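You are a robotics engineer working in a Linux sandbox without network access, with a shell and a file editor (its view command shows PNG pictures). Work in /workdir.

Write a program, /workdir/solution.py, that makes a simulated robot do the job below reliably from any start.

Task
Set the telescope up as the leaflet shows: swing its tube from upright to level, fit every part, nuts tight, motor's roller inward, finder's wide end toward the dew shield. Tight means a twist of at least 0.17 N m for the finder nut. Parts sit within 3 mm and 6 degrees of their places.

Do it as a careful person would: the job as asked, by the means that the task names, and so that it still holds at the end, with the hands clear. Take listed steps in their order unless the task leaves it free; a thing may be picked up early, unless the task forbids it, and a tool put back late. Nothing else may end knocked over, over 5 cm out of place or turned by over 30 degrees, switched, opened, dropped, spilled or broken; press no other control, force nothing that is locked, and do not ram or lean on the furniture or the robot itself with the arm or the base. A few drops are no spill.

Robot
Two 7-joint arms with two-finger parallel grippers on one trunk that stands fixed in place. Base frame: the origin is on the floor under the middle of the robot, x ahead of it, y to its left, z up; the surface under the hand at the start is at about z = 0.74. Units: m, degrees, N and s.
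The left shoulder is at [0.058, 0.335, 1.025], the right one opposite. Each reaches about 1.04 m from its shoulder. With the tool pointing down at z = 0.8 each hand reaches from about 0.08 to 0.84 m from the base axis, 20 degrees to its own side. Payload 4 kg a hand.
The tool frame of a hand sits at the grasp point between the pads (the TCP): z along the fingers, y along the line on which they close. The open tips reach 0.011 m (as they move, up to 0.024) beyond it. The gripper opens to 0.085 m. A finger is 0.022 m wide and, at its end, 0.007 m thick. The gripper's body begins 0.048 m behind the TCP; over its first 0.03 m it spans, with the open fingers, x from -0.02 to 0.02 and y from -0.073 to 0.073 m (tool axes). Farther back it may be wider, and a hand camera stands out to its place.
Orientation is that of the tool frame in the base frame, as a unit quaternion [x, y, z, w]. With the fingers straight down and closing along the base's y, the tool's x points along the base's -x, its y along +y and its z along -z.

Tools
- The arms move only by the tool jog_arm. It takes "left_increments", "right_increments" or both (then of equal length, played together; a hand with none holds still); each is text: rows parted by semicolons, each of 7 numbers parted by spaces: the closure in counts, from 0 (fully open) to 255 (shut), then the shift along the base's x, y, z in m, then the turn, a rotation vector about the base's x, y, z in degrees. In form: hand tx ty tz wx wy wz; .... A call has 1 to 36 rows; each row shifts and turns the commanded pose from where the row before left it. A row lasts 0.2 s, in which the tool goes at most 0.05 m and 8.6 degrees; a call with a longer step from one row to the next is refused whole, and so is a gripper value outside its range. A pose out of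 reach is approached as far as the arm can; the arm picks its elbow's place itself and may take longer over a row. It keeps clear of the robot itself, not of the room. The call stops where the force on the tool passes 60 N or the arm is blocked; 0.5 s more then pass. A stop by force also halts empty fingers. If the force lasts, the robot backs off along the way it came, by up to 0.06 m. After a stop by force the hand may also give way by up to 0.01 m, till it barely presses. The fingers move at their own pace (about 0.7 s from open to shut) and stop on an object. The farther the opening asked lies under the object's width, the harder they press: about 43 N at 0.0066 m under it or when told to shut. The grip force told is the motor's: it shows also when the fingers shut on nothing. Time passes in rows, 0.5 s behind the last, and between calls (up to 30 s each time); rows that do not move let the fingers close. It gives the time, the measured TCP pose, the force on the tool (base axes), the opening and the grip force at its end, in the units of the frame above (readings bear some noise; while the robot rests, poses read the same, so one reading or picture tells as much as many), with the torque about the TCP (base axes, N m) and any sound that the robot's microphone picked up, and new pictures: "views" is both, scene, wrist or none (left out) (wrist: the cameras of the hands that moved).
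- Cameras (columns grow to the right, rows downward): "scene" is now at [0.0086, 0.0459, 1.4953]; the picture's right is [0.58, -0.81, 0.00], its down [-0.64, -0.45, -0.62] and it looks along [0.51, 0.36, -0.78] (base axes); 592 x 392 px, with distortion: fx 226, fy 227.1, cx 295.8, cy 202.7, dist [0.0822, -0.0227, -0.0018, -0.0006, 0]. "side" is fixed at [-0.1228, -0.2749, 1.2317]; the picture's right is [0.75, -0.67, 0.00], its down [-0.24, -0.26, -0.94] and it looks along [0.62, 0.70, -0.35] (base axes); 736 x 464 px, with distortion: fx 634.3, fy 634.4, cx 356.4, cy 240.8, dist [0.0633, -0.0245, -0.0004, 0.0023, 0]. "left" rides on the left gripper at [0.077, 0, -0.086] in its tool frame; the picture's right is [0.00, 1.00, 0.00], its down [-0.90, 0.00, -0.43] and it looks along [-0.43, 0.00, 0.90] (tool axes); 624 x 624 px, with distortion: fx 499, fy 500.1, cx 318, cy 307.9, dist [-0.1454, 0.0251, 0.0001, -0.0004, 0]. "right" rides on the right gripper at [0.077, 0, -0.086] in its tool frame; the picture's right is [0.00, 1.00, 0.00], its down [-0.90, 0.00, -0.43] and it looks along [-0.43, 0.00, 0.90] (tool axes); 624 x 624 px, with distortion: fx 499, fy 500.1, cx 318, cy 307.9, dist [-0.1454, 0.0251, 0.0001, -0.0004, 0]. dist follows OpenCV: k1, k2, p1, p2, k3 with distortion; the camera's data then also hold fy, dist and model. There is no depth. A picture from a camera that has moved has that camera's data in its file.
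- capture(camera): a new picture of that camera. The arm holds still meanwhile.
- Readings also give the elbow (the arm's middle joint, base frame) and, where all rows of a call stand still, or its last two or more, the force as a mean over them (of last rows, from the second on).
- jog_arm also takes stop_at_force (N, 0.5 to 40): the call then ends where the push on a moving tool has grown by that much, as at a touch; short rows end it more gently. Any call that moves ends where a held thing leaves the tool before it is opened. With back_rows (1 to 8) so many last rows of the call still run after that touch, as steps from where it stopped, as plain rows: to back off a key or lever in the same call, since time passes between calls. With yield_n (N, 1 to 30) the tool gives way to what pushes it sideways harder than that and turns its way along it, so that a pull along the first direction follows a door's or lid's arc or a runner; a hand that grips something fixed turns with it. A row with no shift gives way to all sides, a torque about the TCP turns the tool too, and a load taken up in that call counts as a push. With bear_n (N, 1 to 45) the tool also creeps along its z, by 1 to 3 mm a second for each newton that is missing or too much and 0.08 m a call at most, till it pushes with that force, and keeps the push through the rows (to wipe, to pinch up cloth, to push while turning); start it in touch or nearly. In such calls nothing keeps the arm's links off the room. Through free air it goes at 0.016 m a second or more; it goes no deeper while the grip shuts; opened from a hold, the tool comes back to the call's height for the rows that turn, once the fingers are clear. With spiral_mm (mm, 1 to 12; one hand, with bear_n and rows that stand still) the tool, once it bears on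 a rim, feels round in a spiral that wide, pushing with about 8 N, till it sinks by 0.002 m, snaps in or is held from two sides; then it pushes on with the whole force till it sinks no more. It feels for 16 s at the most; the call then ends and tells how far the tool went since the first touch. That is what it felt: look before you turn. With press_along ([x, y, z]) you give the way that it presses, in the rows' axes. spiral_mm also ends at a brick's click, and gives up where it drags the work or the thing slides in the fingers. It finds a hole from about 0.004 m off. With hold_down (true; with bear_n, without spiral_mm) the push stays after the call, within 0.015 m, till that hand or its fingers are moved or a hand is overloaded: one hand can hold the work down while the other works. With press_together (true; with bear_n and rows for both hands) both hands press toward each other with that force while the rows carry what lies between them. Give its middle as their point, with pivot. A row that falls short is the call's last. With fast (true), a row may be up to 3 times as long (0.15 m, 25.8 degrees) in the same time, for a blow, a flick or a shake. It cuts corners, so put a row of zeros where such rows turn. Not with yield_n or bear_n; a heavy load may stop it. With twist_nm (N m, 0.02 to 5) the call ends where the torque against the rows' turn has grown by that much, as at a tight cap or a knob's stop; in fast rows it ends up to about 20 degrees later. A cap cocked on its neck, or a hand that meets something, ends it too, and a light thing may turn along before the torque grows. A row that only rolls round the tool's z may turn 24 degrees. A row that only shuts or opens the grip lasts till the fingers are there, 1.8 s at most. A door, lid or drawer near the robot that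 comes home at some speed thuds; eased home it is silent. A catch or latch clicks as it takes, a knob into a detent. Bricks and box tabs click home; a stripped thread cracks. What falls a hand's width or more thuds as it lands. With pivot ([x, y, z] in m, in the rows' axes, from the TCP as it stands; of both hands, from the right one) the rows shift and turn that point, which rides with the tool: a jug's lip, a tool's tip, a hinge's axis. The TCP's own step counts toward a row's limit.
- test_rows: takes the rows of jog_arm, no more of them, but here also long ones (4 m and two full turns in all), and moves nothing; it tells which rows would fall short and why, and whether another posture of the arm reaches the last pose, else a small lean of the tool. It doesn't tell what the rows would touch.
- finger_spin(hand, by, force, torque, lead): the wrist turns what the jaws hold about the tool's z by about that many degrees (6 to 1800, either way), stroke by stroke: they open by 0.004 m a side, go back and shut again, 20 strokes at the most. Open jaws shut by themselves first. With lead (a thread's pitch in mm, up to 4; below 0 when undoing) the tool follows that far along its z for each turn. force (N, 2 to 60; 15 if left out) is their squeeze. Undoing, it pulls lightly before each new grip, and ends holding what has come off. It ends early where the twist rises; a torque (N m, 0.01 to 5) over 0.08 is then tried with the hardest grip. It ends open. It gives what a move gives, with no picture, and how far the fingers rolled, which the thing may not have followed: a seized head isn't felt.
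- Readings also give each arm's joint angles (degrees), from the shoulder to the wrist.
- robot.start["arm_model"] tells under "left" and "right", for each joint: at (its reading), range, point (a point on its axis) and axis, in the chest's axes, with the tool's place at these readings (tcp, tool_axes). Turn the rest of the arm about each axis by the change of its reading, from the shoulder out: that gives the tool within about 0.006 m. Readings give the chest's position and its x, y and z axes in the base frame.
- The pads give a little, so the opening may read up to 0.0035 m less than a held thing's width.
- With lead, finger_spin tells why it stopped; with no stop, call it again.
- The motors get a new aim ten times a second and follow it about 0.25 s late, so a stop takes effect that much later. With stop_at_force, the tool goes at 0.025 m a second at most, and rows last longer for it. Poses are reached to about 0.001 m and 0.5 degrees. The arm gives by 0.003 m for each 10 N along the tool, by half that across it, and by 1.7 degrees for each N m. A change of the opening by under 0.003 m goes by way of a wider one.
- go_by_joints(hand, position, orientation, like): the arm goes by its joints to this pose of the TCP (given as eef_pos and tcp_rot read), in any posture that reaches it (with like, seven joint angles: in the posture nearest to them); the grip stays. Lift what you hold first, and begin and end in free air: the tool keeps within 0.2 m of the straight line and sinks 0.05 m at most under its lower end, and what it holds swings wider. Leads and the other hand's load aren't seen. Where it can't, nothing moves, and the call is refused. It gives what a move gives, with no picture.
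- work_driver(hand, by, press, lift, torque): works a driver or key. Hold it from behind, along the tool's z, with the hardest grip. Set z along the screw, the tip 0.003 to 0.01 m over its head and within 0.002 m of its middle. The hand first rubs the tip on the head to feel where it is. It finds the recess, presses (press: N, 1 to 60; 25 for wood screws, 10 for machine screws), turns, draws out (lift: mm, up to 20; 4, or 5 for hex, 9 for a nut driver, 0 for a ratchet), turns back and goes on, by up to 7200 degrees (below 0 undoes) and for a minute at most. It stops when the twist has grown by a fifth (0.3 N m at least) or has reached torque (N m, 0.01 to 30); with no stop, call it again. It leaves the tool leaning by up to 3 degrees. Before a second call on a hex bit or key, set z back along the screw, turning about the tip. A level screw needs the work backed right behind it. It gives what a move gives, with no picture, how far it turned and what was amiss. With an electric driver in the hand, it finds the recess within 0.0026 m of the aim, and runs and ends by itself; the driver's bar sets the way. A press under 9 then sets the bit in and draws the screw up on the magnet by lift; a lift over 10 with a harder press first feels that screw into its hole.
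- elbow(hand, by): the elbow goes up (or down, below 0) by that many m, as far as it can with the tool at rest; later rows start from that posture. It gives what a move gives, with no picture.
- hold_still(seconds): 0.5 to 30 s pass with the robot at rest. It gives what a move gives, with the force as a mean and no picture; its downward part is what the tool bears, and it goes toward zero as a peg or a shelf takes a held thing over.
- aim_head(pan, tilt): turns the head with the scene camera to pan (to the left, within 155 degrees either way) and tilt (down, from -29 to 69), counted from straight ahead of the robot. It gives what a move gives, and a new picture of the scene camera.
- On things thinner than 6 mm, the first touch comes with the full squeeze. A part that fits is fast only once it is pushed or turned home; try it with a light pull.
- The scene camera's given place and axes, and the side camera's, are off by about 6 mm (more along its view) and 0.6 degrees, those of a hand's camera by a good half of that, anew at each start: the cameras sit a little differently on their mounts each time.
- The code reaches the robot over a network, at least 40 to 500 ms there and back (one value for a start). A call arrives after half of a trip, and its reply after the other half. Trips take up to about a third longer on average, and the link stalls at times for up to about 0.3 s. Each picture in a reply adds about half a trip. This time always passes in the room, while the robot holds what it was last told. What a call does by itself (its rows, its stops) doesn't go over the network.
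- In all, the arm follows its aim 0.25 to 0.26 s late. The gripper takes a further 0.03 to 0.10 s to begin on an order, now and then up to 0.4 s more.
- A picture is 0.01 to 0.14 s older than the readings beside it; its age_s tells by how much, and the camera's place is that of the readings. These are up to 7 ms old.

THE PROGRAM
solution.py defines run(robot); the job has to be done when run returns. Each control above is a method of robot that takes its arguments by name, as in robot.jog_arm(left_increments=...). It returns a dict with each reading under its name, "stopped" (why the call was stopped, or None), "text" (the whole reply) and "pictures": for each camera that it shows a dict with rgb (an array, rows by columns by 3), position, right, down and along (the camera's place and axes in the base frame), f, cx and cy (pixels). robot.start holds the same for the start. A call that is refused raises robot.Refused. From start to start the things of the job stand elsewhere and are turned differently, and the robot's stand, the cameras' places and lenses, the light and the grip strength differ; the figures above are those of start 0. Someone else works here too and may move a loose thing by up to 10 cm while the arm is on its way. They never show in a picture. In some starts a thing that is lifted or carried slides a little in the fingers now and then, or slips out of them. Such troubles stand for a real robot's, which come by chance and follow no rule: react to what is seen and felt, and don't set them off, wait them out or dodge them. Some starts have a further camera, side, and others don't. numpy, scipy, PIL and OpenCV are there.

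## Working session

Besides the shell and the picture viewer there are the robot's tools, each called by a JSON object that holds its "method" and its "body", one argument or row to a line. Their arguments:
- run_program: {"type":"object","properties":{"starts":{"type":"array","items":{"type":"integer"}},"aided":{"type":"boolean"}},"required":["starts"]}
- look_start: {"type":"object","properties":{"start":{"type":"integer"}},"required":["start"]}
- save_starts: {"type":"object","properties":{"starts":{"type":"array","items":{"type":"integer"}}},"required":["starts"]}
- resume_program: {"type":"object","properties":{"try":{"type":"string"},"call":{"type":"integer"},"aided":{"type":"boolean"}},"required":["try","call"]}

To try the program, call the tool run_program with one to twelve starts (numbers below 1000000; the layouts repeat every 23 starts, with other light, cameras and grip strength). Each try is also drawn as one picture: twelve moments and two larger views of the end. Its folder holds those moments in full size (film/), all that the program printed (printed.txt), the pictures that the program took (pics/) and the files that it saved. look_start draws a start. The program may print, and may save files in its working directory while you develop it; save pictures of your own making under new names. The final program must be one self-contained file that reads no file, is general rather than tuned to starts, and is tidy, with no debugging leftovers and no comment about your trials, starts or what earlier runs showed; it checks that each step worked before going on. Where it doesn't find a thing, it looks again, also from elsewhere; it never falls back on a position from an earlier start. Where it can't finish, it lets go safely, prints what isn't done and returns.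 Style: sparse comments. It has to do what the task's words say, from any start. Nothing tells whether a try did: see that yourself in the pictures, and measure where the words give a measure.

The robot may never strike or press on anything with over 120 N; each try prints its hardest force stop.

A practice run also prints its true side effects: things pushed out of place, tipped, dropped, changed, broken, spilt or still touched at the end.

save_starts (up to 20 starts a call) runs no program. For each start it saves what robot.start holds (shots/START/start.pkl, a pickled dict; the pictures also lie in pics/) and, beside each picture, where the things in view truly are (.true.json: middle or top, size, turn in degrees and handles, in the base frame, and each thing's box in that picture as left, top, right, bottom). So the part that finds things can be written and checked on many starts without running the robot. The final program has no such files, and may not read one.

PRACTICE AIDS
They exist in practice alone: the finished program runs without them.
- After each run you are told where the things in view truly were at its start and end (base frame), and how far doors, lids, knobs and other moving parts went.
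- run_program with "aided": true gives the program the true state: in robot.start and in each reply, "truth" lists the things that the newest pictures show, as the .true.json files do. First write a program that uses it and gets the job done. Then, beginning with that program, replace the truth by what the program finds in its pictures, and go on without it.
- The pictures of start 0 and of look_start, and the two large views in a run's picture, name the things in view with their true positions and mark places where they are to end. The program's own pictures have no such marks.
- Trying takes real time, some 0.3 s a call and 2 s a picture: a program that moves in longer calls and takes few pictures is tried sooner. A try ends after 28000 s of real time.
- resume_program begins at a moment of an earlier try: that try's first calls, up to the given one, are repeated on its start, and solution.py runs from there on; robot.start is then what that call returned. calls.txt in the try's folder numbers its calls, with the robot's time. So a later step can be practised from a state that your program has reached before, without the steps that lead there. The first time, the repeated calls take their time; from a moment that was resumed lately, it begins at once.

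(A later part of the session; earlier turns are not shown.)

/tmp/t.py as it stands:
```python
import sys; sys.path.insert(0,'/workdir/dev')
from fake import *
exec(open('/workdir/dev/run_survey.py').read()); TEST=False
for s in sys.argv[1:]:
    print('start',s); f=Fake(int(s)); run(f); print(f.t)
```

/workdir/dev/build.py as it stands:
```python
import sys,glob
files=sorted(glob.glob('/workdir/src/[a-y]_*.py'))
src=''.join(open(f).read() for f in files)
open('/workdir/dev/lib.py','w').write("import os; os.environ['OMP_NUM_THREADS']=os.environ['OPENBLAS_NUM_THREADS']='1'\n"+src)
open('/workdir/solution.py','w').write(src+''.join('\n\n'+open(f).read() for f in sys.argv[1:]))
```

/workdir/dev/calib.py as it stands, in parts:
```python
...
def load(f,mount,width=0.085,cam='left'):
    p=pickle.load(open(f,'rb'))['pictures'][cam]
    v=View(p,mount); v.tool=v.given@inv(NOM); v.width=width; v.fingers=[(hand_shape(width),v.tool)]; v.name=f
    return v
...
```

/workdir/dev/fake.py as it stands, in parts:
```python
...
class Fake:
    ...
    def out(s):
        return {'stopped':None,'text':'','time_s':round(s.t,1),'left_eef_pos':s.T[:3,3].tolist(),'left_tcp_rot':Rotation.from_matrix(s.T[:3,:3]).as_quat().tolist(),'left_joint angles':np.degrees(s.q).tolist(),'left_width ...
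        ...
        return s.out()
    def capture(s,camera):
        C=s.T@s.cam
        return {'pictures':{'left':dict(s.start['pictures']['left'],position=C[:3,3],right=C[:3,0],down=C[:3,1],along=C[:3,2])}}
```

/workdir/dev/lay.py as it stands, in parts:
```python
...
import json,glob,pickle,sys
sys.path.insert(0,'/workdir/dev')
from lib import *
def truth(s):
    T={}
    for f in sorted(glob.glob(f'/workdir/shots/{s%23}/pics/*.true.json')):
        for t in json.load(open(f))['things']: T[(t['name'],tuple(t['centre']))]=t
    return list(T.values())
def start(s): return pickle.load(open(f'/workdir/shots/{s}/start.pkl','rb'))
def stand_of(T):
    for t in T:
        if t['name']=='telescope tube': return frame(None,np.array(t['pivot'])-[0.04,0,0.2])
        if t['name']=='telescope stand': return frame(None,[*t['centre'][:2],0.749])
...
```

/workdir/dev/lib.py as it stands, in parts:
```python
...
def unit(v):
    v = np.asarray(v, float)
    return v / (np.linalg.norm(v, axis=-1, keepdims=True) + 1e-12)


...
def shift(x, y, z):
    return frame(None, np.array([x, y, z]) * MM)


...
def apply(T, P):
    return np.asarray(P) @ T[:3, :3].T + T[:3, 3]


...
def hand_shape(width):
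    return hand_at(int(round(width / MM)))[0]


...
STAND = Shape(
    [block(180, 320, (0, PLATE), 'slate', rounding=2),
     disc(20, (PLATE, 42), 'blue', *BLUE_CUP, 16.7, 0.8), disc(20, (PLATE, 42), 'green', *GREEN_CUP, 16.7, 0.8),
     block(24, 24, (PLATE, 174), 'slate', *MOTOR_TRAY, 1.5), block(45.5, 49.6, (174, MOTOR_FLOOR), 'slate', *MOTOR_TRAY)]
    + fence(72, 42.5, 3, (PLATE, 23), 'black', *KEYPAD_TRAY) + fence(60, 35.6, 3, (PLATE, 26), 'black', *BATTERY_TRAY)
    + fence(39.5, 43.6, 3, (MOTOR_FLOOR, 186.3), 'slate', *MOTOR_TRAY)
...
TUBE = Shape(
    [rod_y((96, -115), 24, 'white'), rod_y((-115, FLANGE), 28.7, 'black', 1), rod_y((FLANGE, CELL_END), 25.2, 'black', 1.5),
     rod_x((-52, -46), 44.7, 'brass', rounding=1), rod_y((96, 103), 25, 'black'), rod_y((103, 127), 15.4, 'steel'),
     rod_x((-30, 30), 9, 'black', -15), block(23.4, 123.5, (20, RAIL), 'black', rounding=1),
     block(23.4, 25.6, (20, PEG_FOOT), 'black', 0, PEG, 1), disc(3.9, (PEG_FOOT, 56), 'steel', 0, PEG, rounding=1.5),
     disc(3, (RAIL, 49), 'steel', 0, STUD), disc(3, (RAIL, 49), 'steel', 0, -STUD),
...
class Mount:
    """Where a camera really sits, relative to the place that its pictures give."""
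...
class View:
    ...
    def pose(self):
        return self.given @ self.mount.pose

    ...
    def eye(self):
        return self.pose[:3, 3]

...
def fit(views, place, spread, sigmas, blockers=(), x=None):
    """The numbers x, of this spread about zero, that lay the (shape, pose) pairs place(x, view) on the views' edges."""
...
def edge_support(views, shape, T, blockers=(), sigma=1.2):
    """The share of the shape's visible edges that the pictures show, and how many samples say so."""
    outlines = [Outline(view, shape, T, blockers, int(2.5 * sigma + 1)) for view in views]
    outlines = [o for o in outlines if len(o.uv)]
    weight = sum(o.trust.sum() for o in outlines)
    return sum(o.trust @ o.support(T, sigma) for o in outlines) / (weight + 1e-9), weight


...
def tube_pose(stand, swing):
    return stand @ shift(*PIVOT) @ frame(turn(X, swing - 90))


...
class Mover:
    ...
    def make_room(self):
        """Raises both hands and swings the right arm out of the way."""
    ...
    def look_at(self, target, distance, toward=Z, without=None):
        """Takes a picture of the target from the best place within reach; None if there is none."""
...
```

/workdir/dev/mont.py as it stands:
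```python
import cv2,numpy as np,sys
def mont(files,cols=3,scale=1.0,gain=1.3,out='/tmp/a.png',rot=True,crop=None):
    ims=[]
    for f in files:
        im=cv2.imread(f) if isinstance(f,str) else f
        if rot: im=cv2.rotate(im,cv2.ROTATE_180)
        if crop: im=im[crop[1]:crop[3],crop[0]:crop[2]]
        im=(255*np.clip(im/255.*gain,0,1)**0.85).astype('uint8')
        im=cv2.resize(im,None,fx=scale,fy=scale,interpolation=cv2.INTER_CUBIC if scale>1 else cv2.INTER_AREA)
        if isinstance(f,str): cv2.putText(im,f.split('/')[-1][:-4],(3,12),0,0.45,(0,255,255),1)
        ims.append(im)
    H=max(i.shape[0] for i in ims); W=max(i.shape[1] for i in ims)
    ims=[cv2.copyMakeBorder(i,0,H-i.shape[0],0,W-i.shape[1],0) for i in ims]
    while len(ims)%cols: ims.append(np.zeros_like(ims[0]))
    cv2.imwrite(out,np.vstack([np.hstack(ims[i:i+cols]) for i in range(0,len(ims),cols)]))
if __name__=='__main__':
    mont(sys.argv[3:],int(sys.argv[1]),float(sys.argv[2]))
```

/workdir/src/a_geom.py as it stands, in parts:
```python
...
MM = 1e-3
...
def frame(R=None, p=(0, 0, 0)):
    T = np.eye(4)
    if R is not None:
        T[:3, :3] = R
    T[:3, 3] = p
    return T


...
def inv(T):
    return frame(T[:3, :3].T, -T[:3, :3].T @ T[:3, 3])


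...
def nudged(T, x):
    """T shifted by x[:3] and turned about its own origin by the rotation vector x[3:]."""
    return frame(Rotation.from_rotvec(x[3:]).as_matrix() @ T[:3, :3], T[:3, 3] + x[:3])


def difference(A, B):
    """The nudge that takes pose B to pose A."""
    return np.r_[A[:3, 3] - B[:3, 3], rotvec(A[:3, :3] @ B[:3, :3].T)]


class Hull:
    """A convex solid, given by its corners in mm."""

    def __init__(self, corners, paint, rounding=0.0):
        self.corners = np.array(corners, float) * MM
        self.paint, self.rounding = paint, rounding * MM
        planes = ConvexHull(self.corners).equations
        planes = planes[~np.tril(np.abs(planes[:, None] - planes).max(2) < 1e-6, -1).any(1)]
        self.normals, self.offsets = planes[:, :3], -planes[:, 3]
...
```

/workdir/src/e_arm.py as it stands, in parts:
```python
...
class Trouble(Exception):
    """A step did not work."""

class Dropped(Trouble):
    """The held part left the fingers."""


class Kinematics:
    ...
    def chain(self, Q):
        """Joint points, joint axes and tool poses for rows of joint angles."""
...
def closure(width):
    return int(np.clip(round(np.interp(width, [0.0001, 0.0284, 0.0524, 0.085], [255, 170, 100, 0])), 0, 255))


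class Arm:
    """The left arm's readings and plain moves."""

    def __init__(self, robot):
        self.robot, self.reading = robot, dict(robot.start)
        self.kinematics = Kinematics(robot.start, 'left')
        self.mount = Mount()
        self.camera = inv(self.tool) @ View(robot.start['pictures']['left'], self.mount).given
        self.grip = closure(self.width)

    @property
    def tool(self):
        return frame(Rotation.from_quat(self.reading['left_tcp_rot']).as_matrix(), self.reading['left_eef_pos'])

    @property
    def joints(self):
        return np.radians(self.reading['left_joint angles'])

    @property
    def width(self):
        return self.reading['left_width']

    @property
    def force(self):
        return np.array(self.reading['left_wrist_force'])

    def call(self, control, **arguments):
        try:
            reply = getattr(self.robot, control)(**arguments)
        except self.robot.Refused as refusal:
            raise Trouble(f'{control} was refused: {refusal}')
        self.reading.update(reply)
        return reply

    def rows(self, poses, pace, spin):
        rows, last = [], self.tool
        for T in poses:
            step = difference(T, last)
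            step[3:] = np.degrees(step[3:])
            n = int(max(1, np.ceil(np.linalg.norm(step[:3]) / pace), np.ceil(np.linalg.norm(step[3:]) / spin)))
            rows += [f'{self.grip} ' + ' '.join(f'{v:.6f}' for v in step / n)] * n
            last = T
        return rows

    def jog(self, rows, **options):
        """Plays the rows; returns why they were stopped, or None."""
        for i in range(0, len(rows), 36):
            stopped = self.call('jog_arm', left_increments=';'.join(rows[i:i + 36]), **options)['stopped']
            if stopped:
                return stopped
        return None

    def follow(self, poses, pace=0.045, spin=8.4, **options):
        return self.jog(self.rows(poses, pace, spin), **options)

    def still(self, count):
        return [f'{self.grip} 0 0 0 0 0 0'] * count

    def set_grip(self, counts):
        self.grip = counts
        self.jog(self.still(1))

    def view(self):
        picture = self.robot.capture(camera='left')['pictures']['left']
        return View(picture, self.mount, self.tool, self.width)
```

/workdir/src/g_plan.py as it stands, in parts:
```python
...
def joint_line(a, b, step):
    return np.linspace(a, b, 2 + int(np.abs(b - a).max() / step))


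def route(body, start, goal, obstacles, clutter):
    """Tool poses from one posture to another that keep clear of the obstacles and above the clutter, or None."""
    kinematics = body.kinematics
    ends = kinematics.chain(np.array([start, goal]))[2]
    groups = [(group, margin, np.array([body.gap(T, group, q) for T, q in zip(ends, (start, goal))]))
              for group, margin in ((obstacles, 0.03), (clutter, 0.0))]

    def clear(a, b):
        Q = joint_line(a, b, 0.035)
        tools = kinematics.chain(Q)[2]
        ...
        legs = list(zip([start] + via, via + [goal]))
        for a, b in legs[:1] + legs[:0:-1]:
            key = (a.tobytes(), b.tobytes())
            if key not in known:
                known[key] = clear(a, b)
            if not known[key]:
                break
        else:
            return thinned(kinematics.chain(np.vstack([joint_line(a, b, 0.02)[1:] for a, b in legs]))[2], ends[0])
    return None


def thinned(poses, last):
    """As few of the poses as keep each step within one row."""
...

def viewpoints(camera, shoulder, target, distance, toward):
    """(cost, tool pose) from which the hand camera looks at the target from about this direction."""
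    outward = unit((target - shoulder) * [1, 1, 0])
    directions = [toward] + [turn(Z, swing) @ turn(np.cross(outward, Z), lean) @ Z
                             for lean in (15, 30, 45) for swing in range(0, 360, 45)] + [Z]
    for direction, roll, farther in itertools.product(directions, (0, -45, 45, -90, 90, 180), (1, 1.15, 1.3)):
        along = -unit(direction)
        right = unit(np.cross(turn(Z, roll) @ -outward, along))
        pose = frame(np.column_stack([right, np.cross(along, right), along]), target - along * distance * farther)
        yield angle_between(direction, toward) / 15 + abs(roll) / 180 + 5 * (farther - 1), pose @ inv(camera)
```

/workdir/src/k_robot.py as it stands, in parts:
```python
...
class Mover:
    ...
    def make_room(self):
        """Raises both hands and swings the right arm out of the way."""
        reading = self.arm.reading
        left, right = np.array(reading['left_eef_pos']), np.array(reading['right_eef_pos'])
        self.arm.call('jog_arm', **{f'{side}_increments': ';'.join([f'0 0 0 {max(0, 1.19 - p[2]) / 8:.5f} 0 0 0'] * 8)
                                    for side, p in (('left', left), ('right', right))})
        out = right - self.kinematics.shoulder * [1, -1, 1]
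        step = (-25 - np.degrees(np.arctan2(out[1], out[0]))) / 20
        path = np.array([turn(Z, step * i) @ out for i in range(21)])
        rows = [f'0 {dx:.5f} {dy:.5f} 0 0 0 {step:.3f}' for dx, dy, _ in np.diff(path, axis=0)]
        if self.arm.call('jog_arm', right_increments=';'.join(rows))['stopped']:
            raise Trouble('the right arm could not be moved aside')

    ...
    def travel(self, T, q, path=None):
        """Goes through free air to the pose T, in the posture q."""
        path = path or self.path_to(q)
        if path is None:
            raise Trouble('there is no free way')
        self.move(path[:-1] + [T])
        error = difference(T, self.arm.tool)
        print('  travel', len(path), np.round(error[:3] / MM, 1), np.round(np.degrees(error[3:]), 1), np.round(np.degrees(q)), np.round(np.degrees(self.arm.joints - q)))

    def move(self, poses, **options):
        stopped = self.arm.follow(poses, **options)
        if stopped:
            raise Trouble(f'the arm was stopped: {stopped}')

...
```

```bash
cd /workdir && head -4 runs/008_start0/printed.txt | cut -c1-120; head -8 runs/008_start0/calls.txt; ls runs/008_start0/film; cat runs/007_start0/pics/008_left.json; ls runs/007_start0/pics | grep -c true
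```

```text
gbj [ 0.2 -0.3  0.2] [-0.2 -0.2 -0.2] [-0.  0. -1.  0.  0. -0. -1.] 176.0 9.6 time_s: 16.6|left_eef_pos: [0.3998, 0.6003
gbj [0.9 0.1 0. ] [0.  0.  0.1] [-1. -0. -2.  0.  0. -0. -0.] 73.0 4.5 time_s: 21.1|left_eef_pos: [0.3991, 0.0999, 1.19]
gbj [ 0.3 -0.1 -0.4] [0.1 0.2 0. ] [ 8. -0.  9.  0. -1.  0.  1.] 63.0 3.7 time_s: 24.8|left_eef_pos: [0.3497, 0.5001, 1.
gbj [0.5 0.  0.2] [-0.1 -0.1  0.1] [-4.  0. -4. -0.  1.  0. -1.] 46.0 3.1 time_s: 27.9|left_eef_pos: [0.3595, 0.2, 0.999
1 2.3 s jog_arm
2 7.0 s jog_arm
3 16.6 s go_by_joints
4 21.1 s go_by_joints
5 24.8 s go_by_joints
6 27.9 s go_by_joints
7 28.8 s jog_arm
8 29.7 s jog_arm
00_0s.png
01_7s.png
02_17s.png
03_17s.png
04_25s.png
05_31s.png
06_36s.png
07_42s.png
08_48s.png
09_48s.png
10_53s.png
11_55s.png
{"position": [0.3953, 0.2354, 1.0494], "right": [0.8123, -0.5832, -0.0018], "down": [-0.4418, -0.6132, -0.6547], "along": [0.3808, 0.5327, -0.7558], "f": 499.0, "cx": 318.0, "cy": 307.9, "fy": 500.1, "dist": [-0.1454, 0.0251, 0.0001, -0.0004, 0], "model": "radial", "age_s": 0.053}0
```

View /workdir/runs/008_start0/film.png

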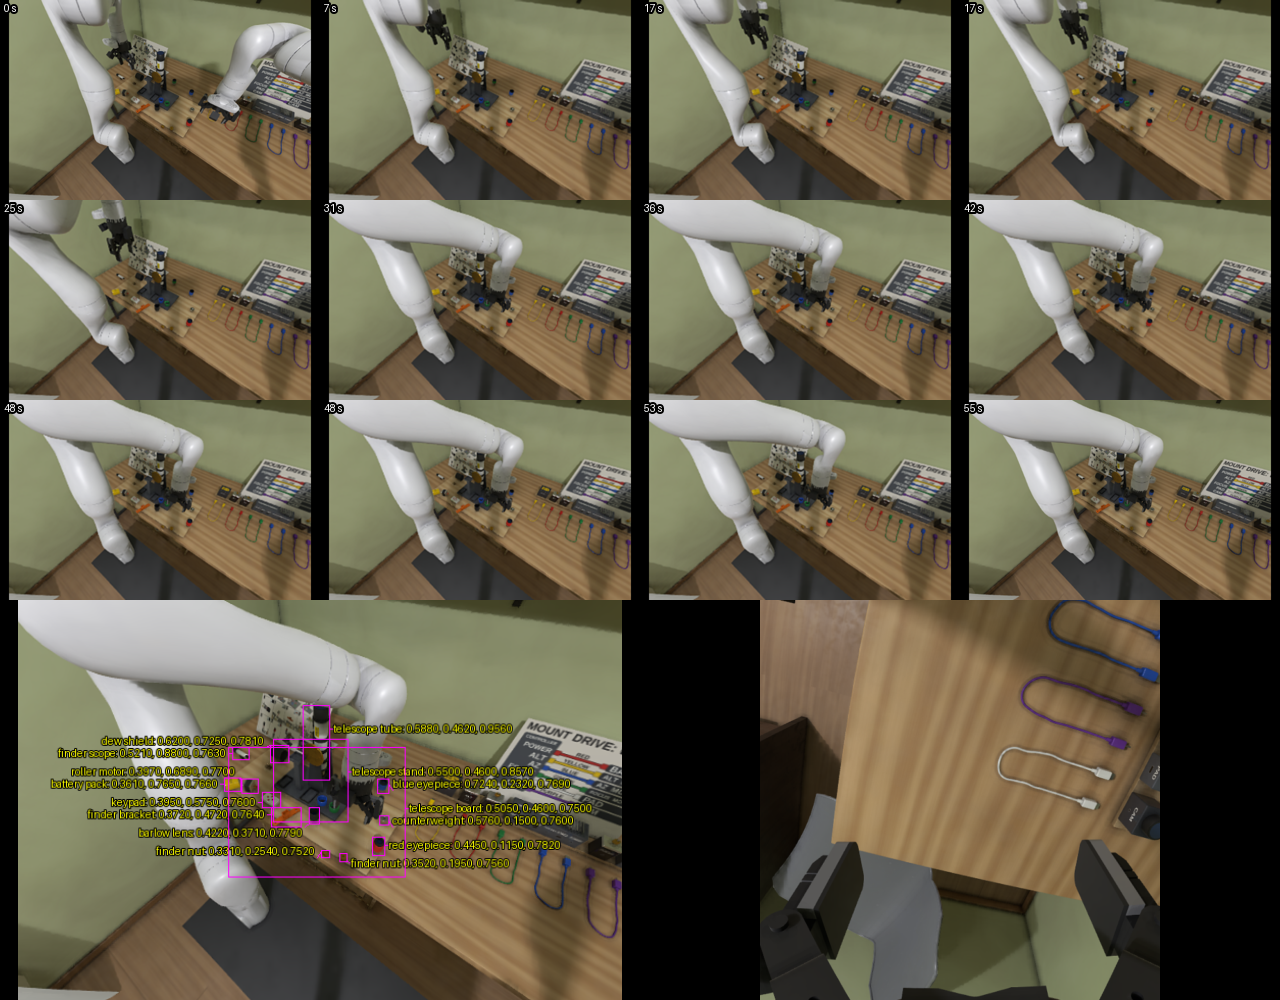

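```bash
cd /workdir
python3 - <<'EOF'
s=open('/workdir/src/e_arm.py').read()
a=s.index('class Arm:')
s=s[:a]+'''class Arm:
    """The left arm's readings and plain moves. aim is the commanded pose, which the tool follows within a mm."""

    def __init__(self, robot):
        self.robot, self.reading = robot, dict(robot.start)
        self.kinematics = Kinematics(robot.start, 'left')
        self.mount = Mount()
        self.camera = inv(self.tool) @ View(robot.start['pictures']['left'], self.mount).given
        self.aim, self.grip = self.tool, closure(self.width)

    @property
    def tool(self):
        return frame(Rotation.from_quat(self.reading['left_tcp_rot']).as_matrix(), self.reading['left_eef_pos'])

    @property
    def joints(self):
        return np.radians(self.reading['left_joint angles'])

    @property
    def width(self):
        return self.reading['left_width']

    @property
    def force(self):
        return np.array(self.reading['left_wrist_force'])

    def call(self, control, aim=None, **arguments):
        """Makes a call that should end at the aim; returns why it was stopped, or None."""
        try:
            reply = getattr(self.robot, control)(**arguments)
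        except self.robot.Refused as refusal:
            raise Refusal(f'{control} was refused: {refusal}')
        self.reading.update(reply)
        self.aim = self.tool if aim is None or reply['stopped'] or not close(aim, self.tool, 2.5 * MM, 1) else aim
        return reply['stopped']

    def follow(self, poses, pace=0.045, spin=8.4, rest=0, **options):
        rows, last = [], self.aim
        for T in poses:
            step = difference(T, last)
            n = int(max(1, np.ceil(np.linalg.norm(step[:3]) / pace), np.ceil(np.degrees(np.linalg.norm(step[3:])) / spin)))
            text = f'{self.grip} ' + ' '.join(f'{v / n:.6f}' for v in (*step[:3], *np.degrees(step[3:])))
            rows += [(text, nudged(last, step * (i + 1) / n)) for i in range(n)]
            last = T
        rows += [(f'{self.grip} 0 0 0 0 0 0', last)] * rest
        for i in range(0, len(rows), 36):
            texts, aims = zip(*rows[i:i + 36])
            stopped = self.call('jog_arm', aims[-1], left_increments=';'.join(texts), **options)
            if stopped:
                return stopped
        return None

    def swing_to(self, T, q):
        return self.call('go_by_joints', T, hand='left', position=T[:3, 3].tolist(),
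                         orientation=Rotation.from_matrix(T[:3, :3]).as_quat().tolist(), like=np.degrees(q).tolist())

    def set_grip(self, counts):
        self.grip = counts
        self.follow([], rest=1)

    def view(self):
        picture = self.robot.capture(camera='left')['pictures']['left']
        return View(picture, self.mount, self.tool, self.width)
'''
s=s.replace('''class Dropped(Trouble):''','''class Refusal(Trouble):
    """The robot would not make a call."""


class Dropped(Trouble):''')
open('/workdir/src/e_arm.py','w').write(s)

s=open('/workdir/src/a_geom.py').read()
s=s.replace('''class Hull:''','''def close(A, B, distance, degrees):
    gap = difference(A, B)
    return np.linalg.norm(gap[:3]) < distance and np.degrees(np.linalg.norm(gap[3:])) < degrees


class Hull:''')
open('/workdir/src/a_geom.py','w').write(s)

s=open('/workdir/src/g_plan.py').read()
s=s.replace('"""Tool poses from one posture to another that keep clear','"""Postures on a way from start to goal that keeps clear')
a=s.index("            return thinned("); b=s.index("def viewpoints")
s=s[:a]+'''            return [q for a, b in legs for q in straight_legs(kinematics, a, b)]
    return None


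def straight_legs(kinematics, a, b):
    """Postures from a to b between which the tool neither bows far out nor sags."""
    P = kinematics.chain(np.linspace(a, b, 11))[2][:, :3, 3]
    bow = np.linalg.norm(P - np.linspace(P[0], P[-1], 11), axis=1).max()
    if bow < 0.13 and P[:, 2].min() > P[[0, -1], 2].min() - 0.025:
        return [b]
    return straight_legs(kinematics, a, (a + b) / 2) + straight_legs(kinematics, (a + b) / 2, b)


'''+s[b:]
open('/workdir/src/g_plan.py','w').write(s)

s=open('/workdir/src/k_robot.py').read()
a=s.index("        self.move(path[:-1] + [T])"); b=s.index("    def move(")
s=s[:a]+'''        for posture, pose in zip(path, [*self.kinematics.chain(np.array(path))[2][:-1], T]):
            try:
                stopped = self.arm.swing_to(pose, posture)
            except Refusal as e:
                print('  refused', e)
                between = self.kinematics.chain(joint_line(self.arm.joints, posture, 0.08))[2]
                stopped = self.arm.follow([*between[1:-1], pose])
            if stopped or not close(pose, self.arm.tool, 0.01, 3):
                raise Trouble(f'the arm did not get through: {stopped}')
            if np.abs(self.arm.joints - posture).max() > 0.3: print('  drift', np.round(np.degrees(posture)), np.round(np.degrees(self.arm.joints - posture)))

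'''+s[b:]
s=s.replace("if self.arm.call('jog_arm', right_increments=';'.join(rows))['stopped']:","if self.arm.call('jog_arm', right_increments=';'.join(rows)):")
open('/workdir/src/k_robot.py','w').write(s)

s=open('/workdir/dev/fake.py').read()
s=s.replace("    def capture(",'''    def go_by_joints(s,hand,position,orientation,like):
        s.T=frame(Rotation.from_quat(orientation).as_matrix(),position); q=np.radians(like); s.t+=0.9+np.degrees(np.abs(q-s.q).max())/20; s.q=q
        return s.out()
    def capture(''')
open('/workdir/dev/fake.py','w').write(s)
EOF
cat >> dev/lay.py <<'EOF'
NOM=frame(Rotation.from_matrix(np.array([[0,1,0],[-0.9022,0,-0.4313],[-0.4313,0,0.9022]]).T).as_matrix(),[0.077,0,-0.0864])
def load_view(png,mount,width=0.085):
    p=json.load(open(png[:-4]+'.json')); p['rgb']=cv2.imread(png)[...,::-1]
    v=View(p,mount)
    if 'left' in png.split('/')[-1]:
        v.tool=v.given@inv(NOM); v.width=width; v.fingers=[(hand_shape(width),v.tool)]
    v.name=png
    return v
def run_views(folder,mount):
    return [load_view(f,mount) for f in sorted(glob.glob(folder+'/pics/*_left.png'))]
EOF
python3 dev/build.py; cd dev; cat > /tmp/t2.py <<'EOF'
import sys,time; sys.path.insert(0,'/workdir/dev')
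from lay import *
for s in (0,7):
    m=Mount(); V=run_views(f'/workdir/runs/007_start{s}',m)[1:]
    T0=stand_of(truth(s)); G=nudged(T0,np.array([.004,-.003,0,0,0,.02]))
    def place(x,view):
        S=nudged(G,np.r_[x[:3],0,0,x[3]]); C=view.pose@inv(view.given@nudged(np.eye(4),x[5:]))
        return [(STAND,C@S),(TUBE,C@tube_pose(S,x[4]))]
    for name,W in (('all',V),('3',V[:3]),('3+2',V[:3]+[V[4],V[9]])):
        t=time.time()
        x=fit(W,place,[.01,.01,.005,.05,2]+[.004]*3+[.008]*3,(8,5,3,2,1.3,1))
        print(s,name,np.round(difference(nudged(G,np.r_[x[:3],0,0,x[3]]),T0)*1000,2),round(x[4],2),np.round(x[5:]*1000,1),round(time.time()-t,1))
        if name=='all': xa=x
    m.pose=nudged(np.eye(4),xa[5:]); S=nudged(G,np.r_[xa[:3],0,0,xa[3]])
    for v in V:
        def pl(x,view): 
            A=nudged(S,np.r_[x[:3],0,0,x[3]]); return [(STAND,A),(TUBE,tube_pose(A,xa[4]))]
        y=fit([v],pl,[.003,.003,.0003,.02],(2,1.3,1))
        print('  ',np.round(y*1000,2),np.round(edge_support([v],STAND,S,[(TUBE,tube_pose(S,0))]),2))
EOF
python3 /tmp/t2.py
```

```text
0 all [ 0.5  -0.25  1.13  0.    0.    0.33] -0.04 [-1.3  1.6  2.9 -3.  -1.1  0. ] 1.8
0 3 [-0.29 -0.35  1.51  0.    0.   -0.38] -0.03 [-2.1  1.6  1.7 -3.7 -0.4  1. ] 0.7
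0 3+2 [ 0.46 -0.28  1.12  0.    0.    0.91] -0.05 [-1.1  1.6  2.7 -3.4 -1.7 -0.3] 1.2
   [ 0.04  0.03 -0.14 -0.37] [6.000e-01 9.363e+02]
   [ 0.22  0.27 -0.24  0.68] [6.2000e-01 9.5425e+02]
   [ 0.06 -0.17 -0.28 -0.23] [6.400e-01 8.446e+02]
   [ 0.35 -1.7   0.01 -4.27] [ 0.28 23.55]
   [ 0.28 -0.28  0.06 -1.12] [6.0000e-01 7.0685e+02]
   [ 0.22  0.09 -0.13  0.6 ] [6.000e-01 8.094e+02]
   [-0.34  0.78 -0.01  1.79] [  0.61 132.15]
   [-0.31  1.79 -0.    2.  ] [ 0.41 89.75]
   [-0.33 -0.12 -0.06 -0.41] [  0.66 588.7 ]
   [-0.09  0.06 -0.07  0.97] [  0.64 551.9 ]
   [ 0.03 -1.52  0.01 -1.95] [ 0.35 55.1 ]
7 all [-0.48 -0.52  1.79  0.    0.   -0.22] -0.03 [ 1.6  0.7  1.7  0.3 -2.1  2.6] 1.9
7 3 [-0.9  -0.57  2.99  0.    0.    3.77] -0.06 [ 2.   2.5  0.1  3.9 -2.   0.7] 0.7
7 3+2 [-0.56 -0.54  1.95  0.    0.    0.24] -0.05 [ 1.9  0.9  1.3  0.6 -2.9  2.5] 1.2
   [ 0.16  0.17 -0.08 -0.07] [6.400e-01 9.572e+02]
   [ 0.06  0.09 -0.37  1.17] [6.5000e-01 8.9475e+02]
   [ 0.1  -0.26 -0.09  1.15] [6.100e-01 8.439e+02]
   [ 1.400e-01 -9.000e-02  2.000e-02 -2.532e+01] [  0.46 153.7 ]
   [ 0.21 -0.09  0.03 -0.14] [  0.59 576.8 ]
   [ 0.33  0.09 -0.03 -0.2 ] [5.9000e-01 8.0385e+02]
   [ 0.03  1.65 -0.01  3.01] [  0.51 151.75]
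   [ 0.01  1.46  0.   -1.8 ] [ 0.51 49.5 ]
   [-0.42 -0.02 -0.11 -1.55] [  0.69 496.15]
   [-0.16  0.13 -0.09 -2.33] [  0.66 582.8 ]
   [-0.38 -1.84  0.01 -0.78] [ 0.35 51.35]
```

```bash
cd /workdir && rm -f /tmp/a.png && python3 dev/mont.py 4 0.72 runs/007_start7/pics/*_left.png
```

```text
(no output)
```

View /tmp/a.png

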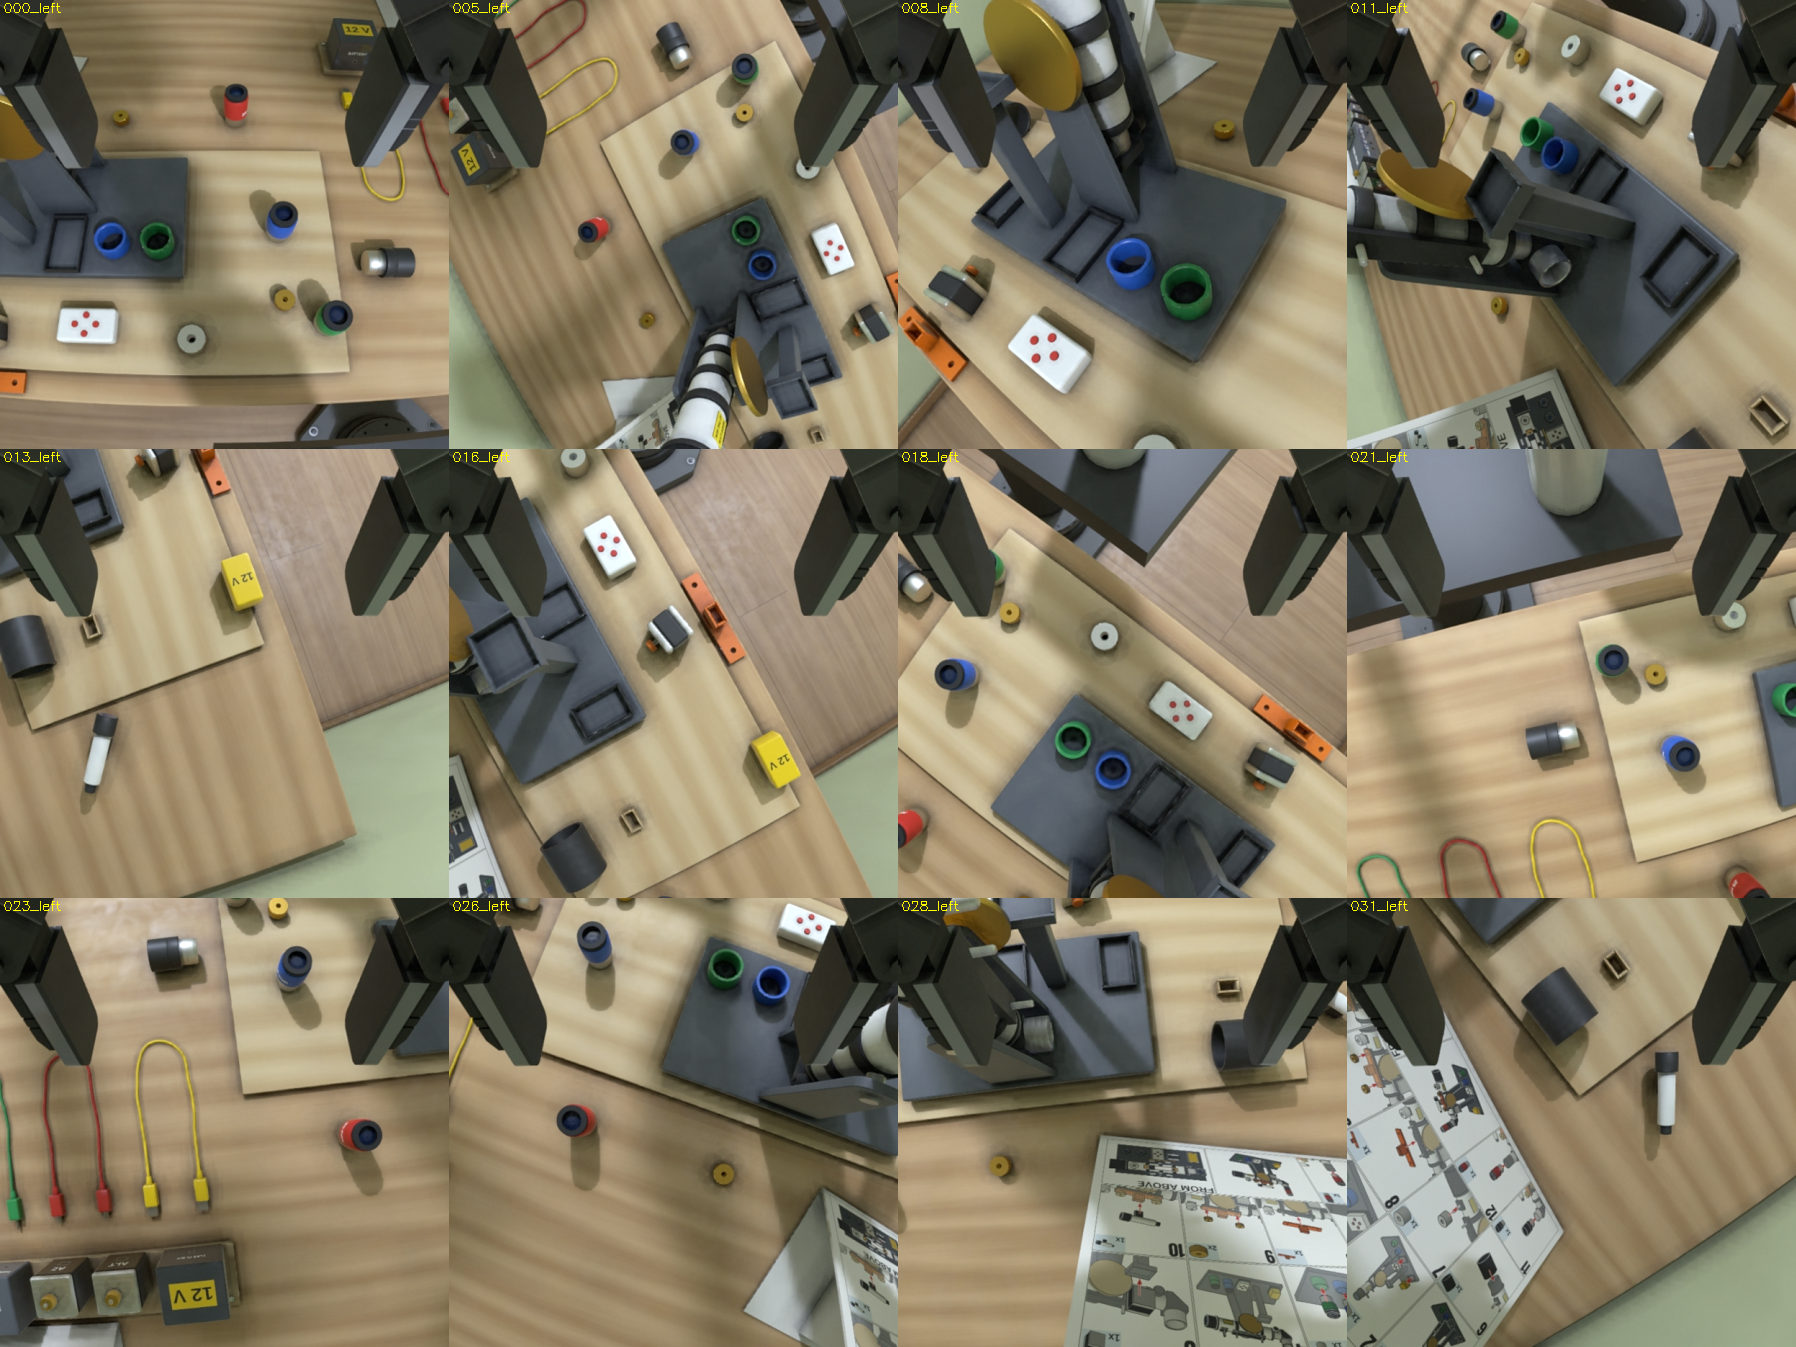

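```bash
cd /workdir && cat > dev/run_survey.py <<'EOF'
def run(robot):
    m = Mover(robot); arm, scene = m.arm, m.scene
    for t in robot.start['truth']:
        if t['name'] == 'telescope tube': stand = frame(None, np.array(t['pivot']) - [0.04, 0, 0.2])
    m.make_room()
    v = m.look_at(np.array([0.52, 0.48, 0.75]), 0.6, unit([-0.35, -0.05, 1]))
    scene.stand = scene.ground = stand; scene.leaflet = stand @ shift(255, 320, -9)
    P = lambda *p: apply(stand, np.array(p) * MM)
    todo = [(P(-30, -50, 50), 0.33, (-0.4, -0.6, 1))]
    todo += [(P(x, y, 0), 0.45, Z) for x, y in ((-110, -340), (130, -330), (130, -100), (130, 100), (130, 360), (-110, 330), (-110, 110), (-110, -110))]
    todo += [(P(-20, 50, 90), 0.33, (-0.45, 0.7, 1))]
    for target, d, toward in todo:
        if m.look_at(target, d, unit(toward)) is None: print('none', target)
EOF
python3 dev/build.py dev/run_survey.py; cd dev; sed -i 's/; TEST=False//' /tmp/t.py; python3 /tmp/t.py 1 3 6 8 18 19 22 | tr '\n' ' '
```

```text
start 1 53.25652396882641 start 3 52.50886936441057 start 6 46.04893350464623 start 8 52.748615052404354 start 18 47.332137649544734 start 19 51.7122258223401 start 22 45.00132792592211 
```

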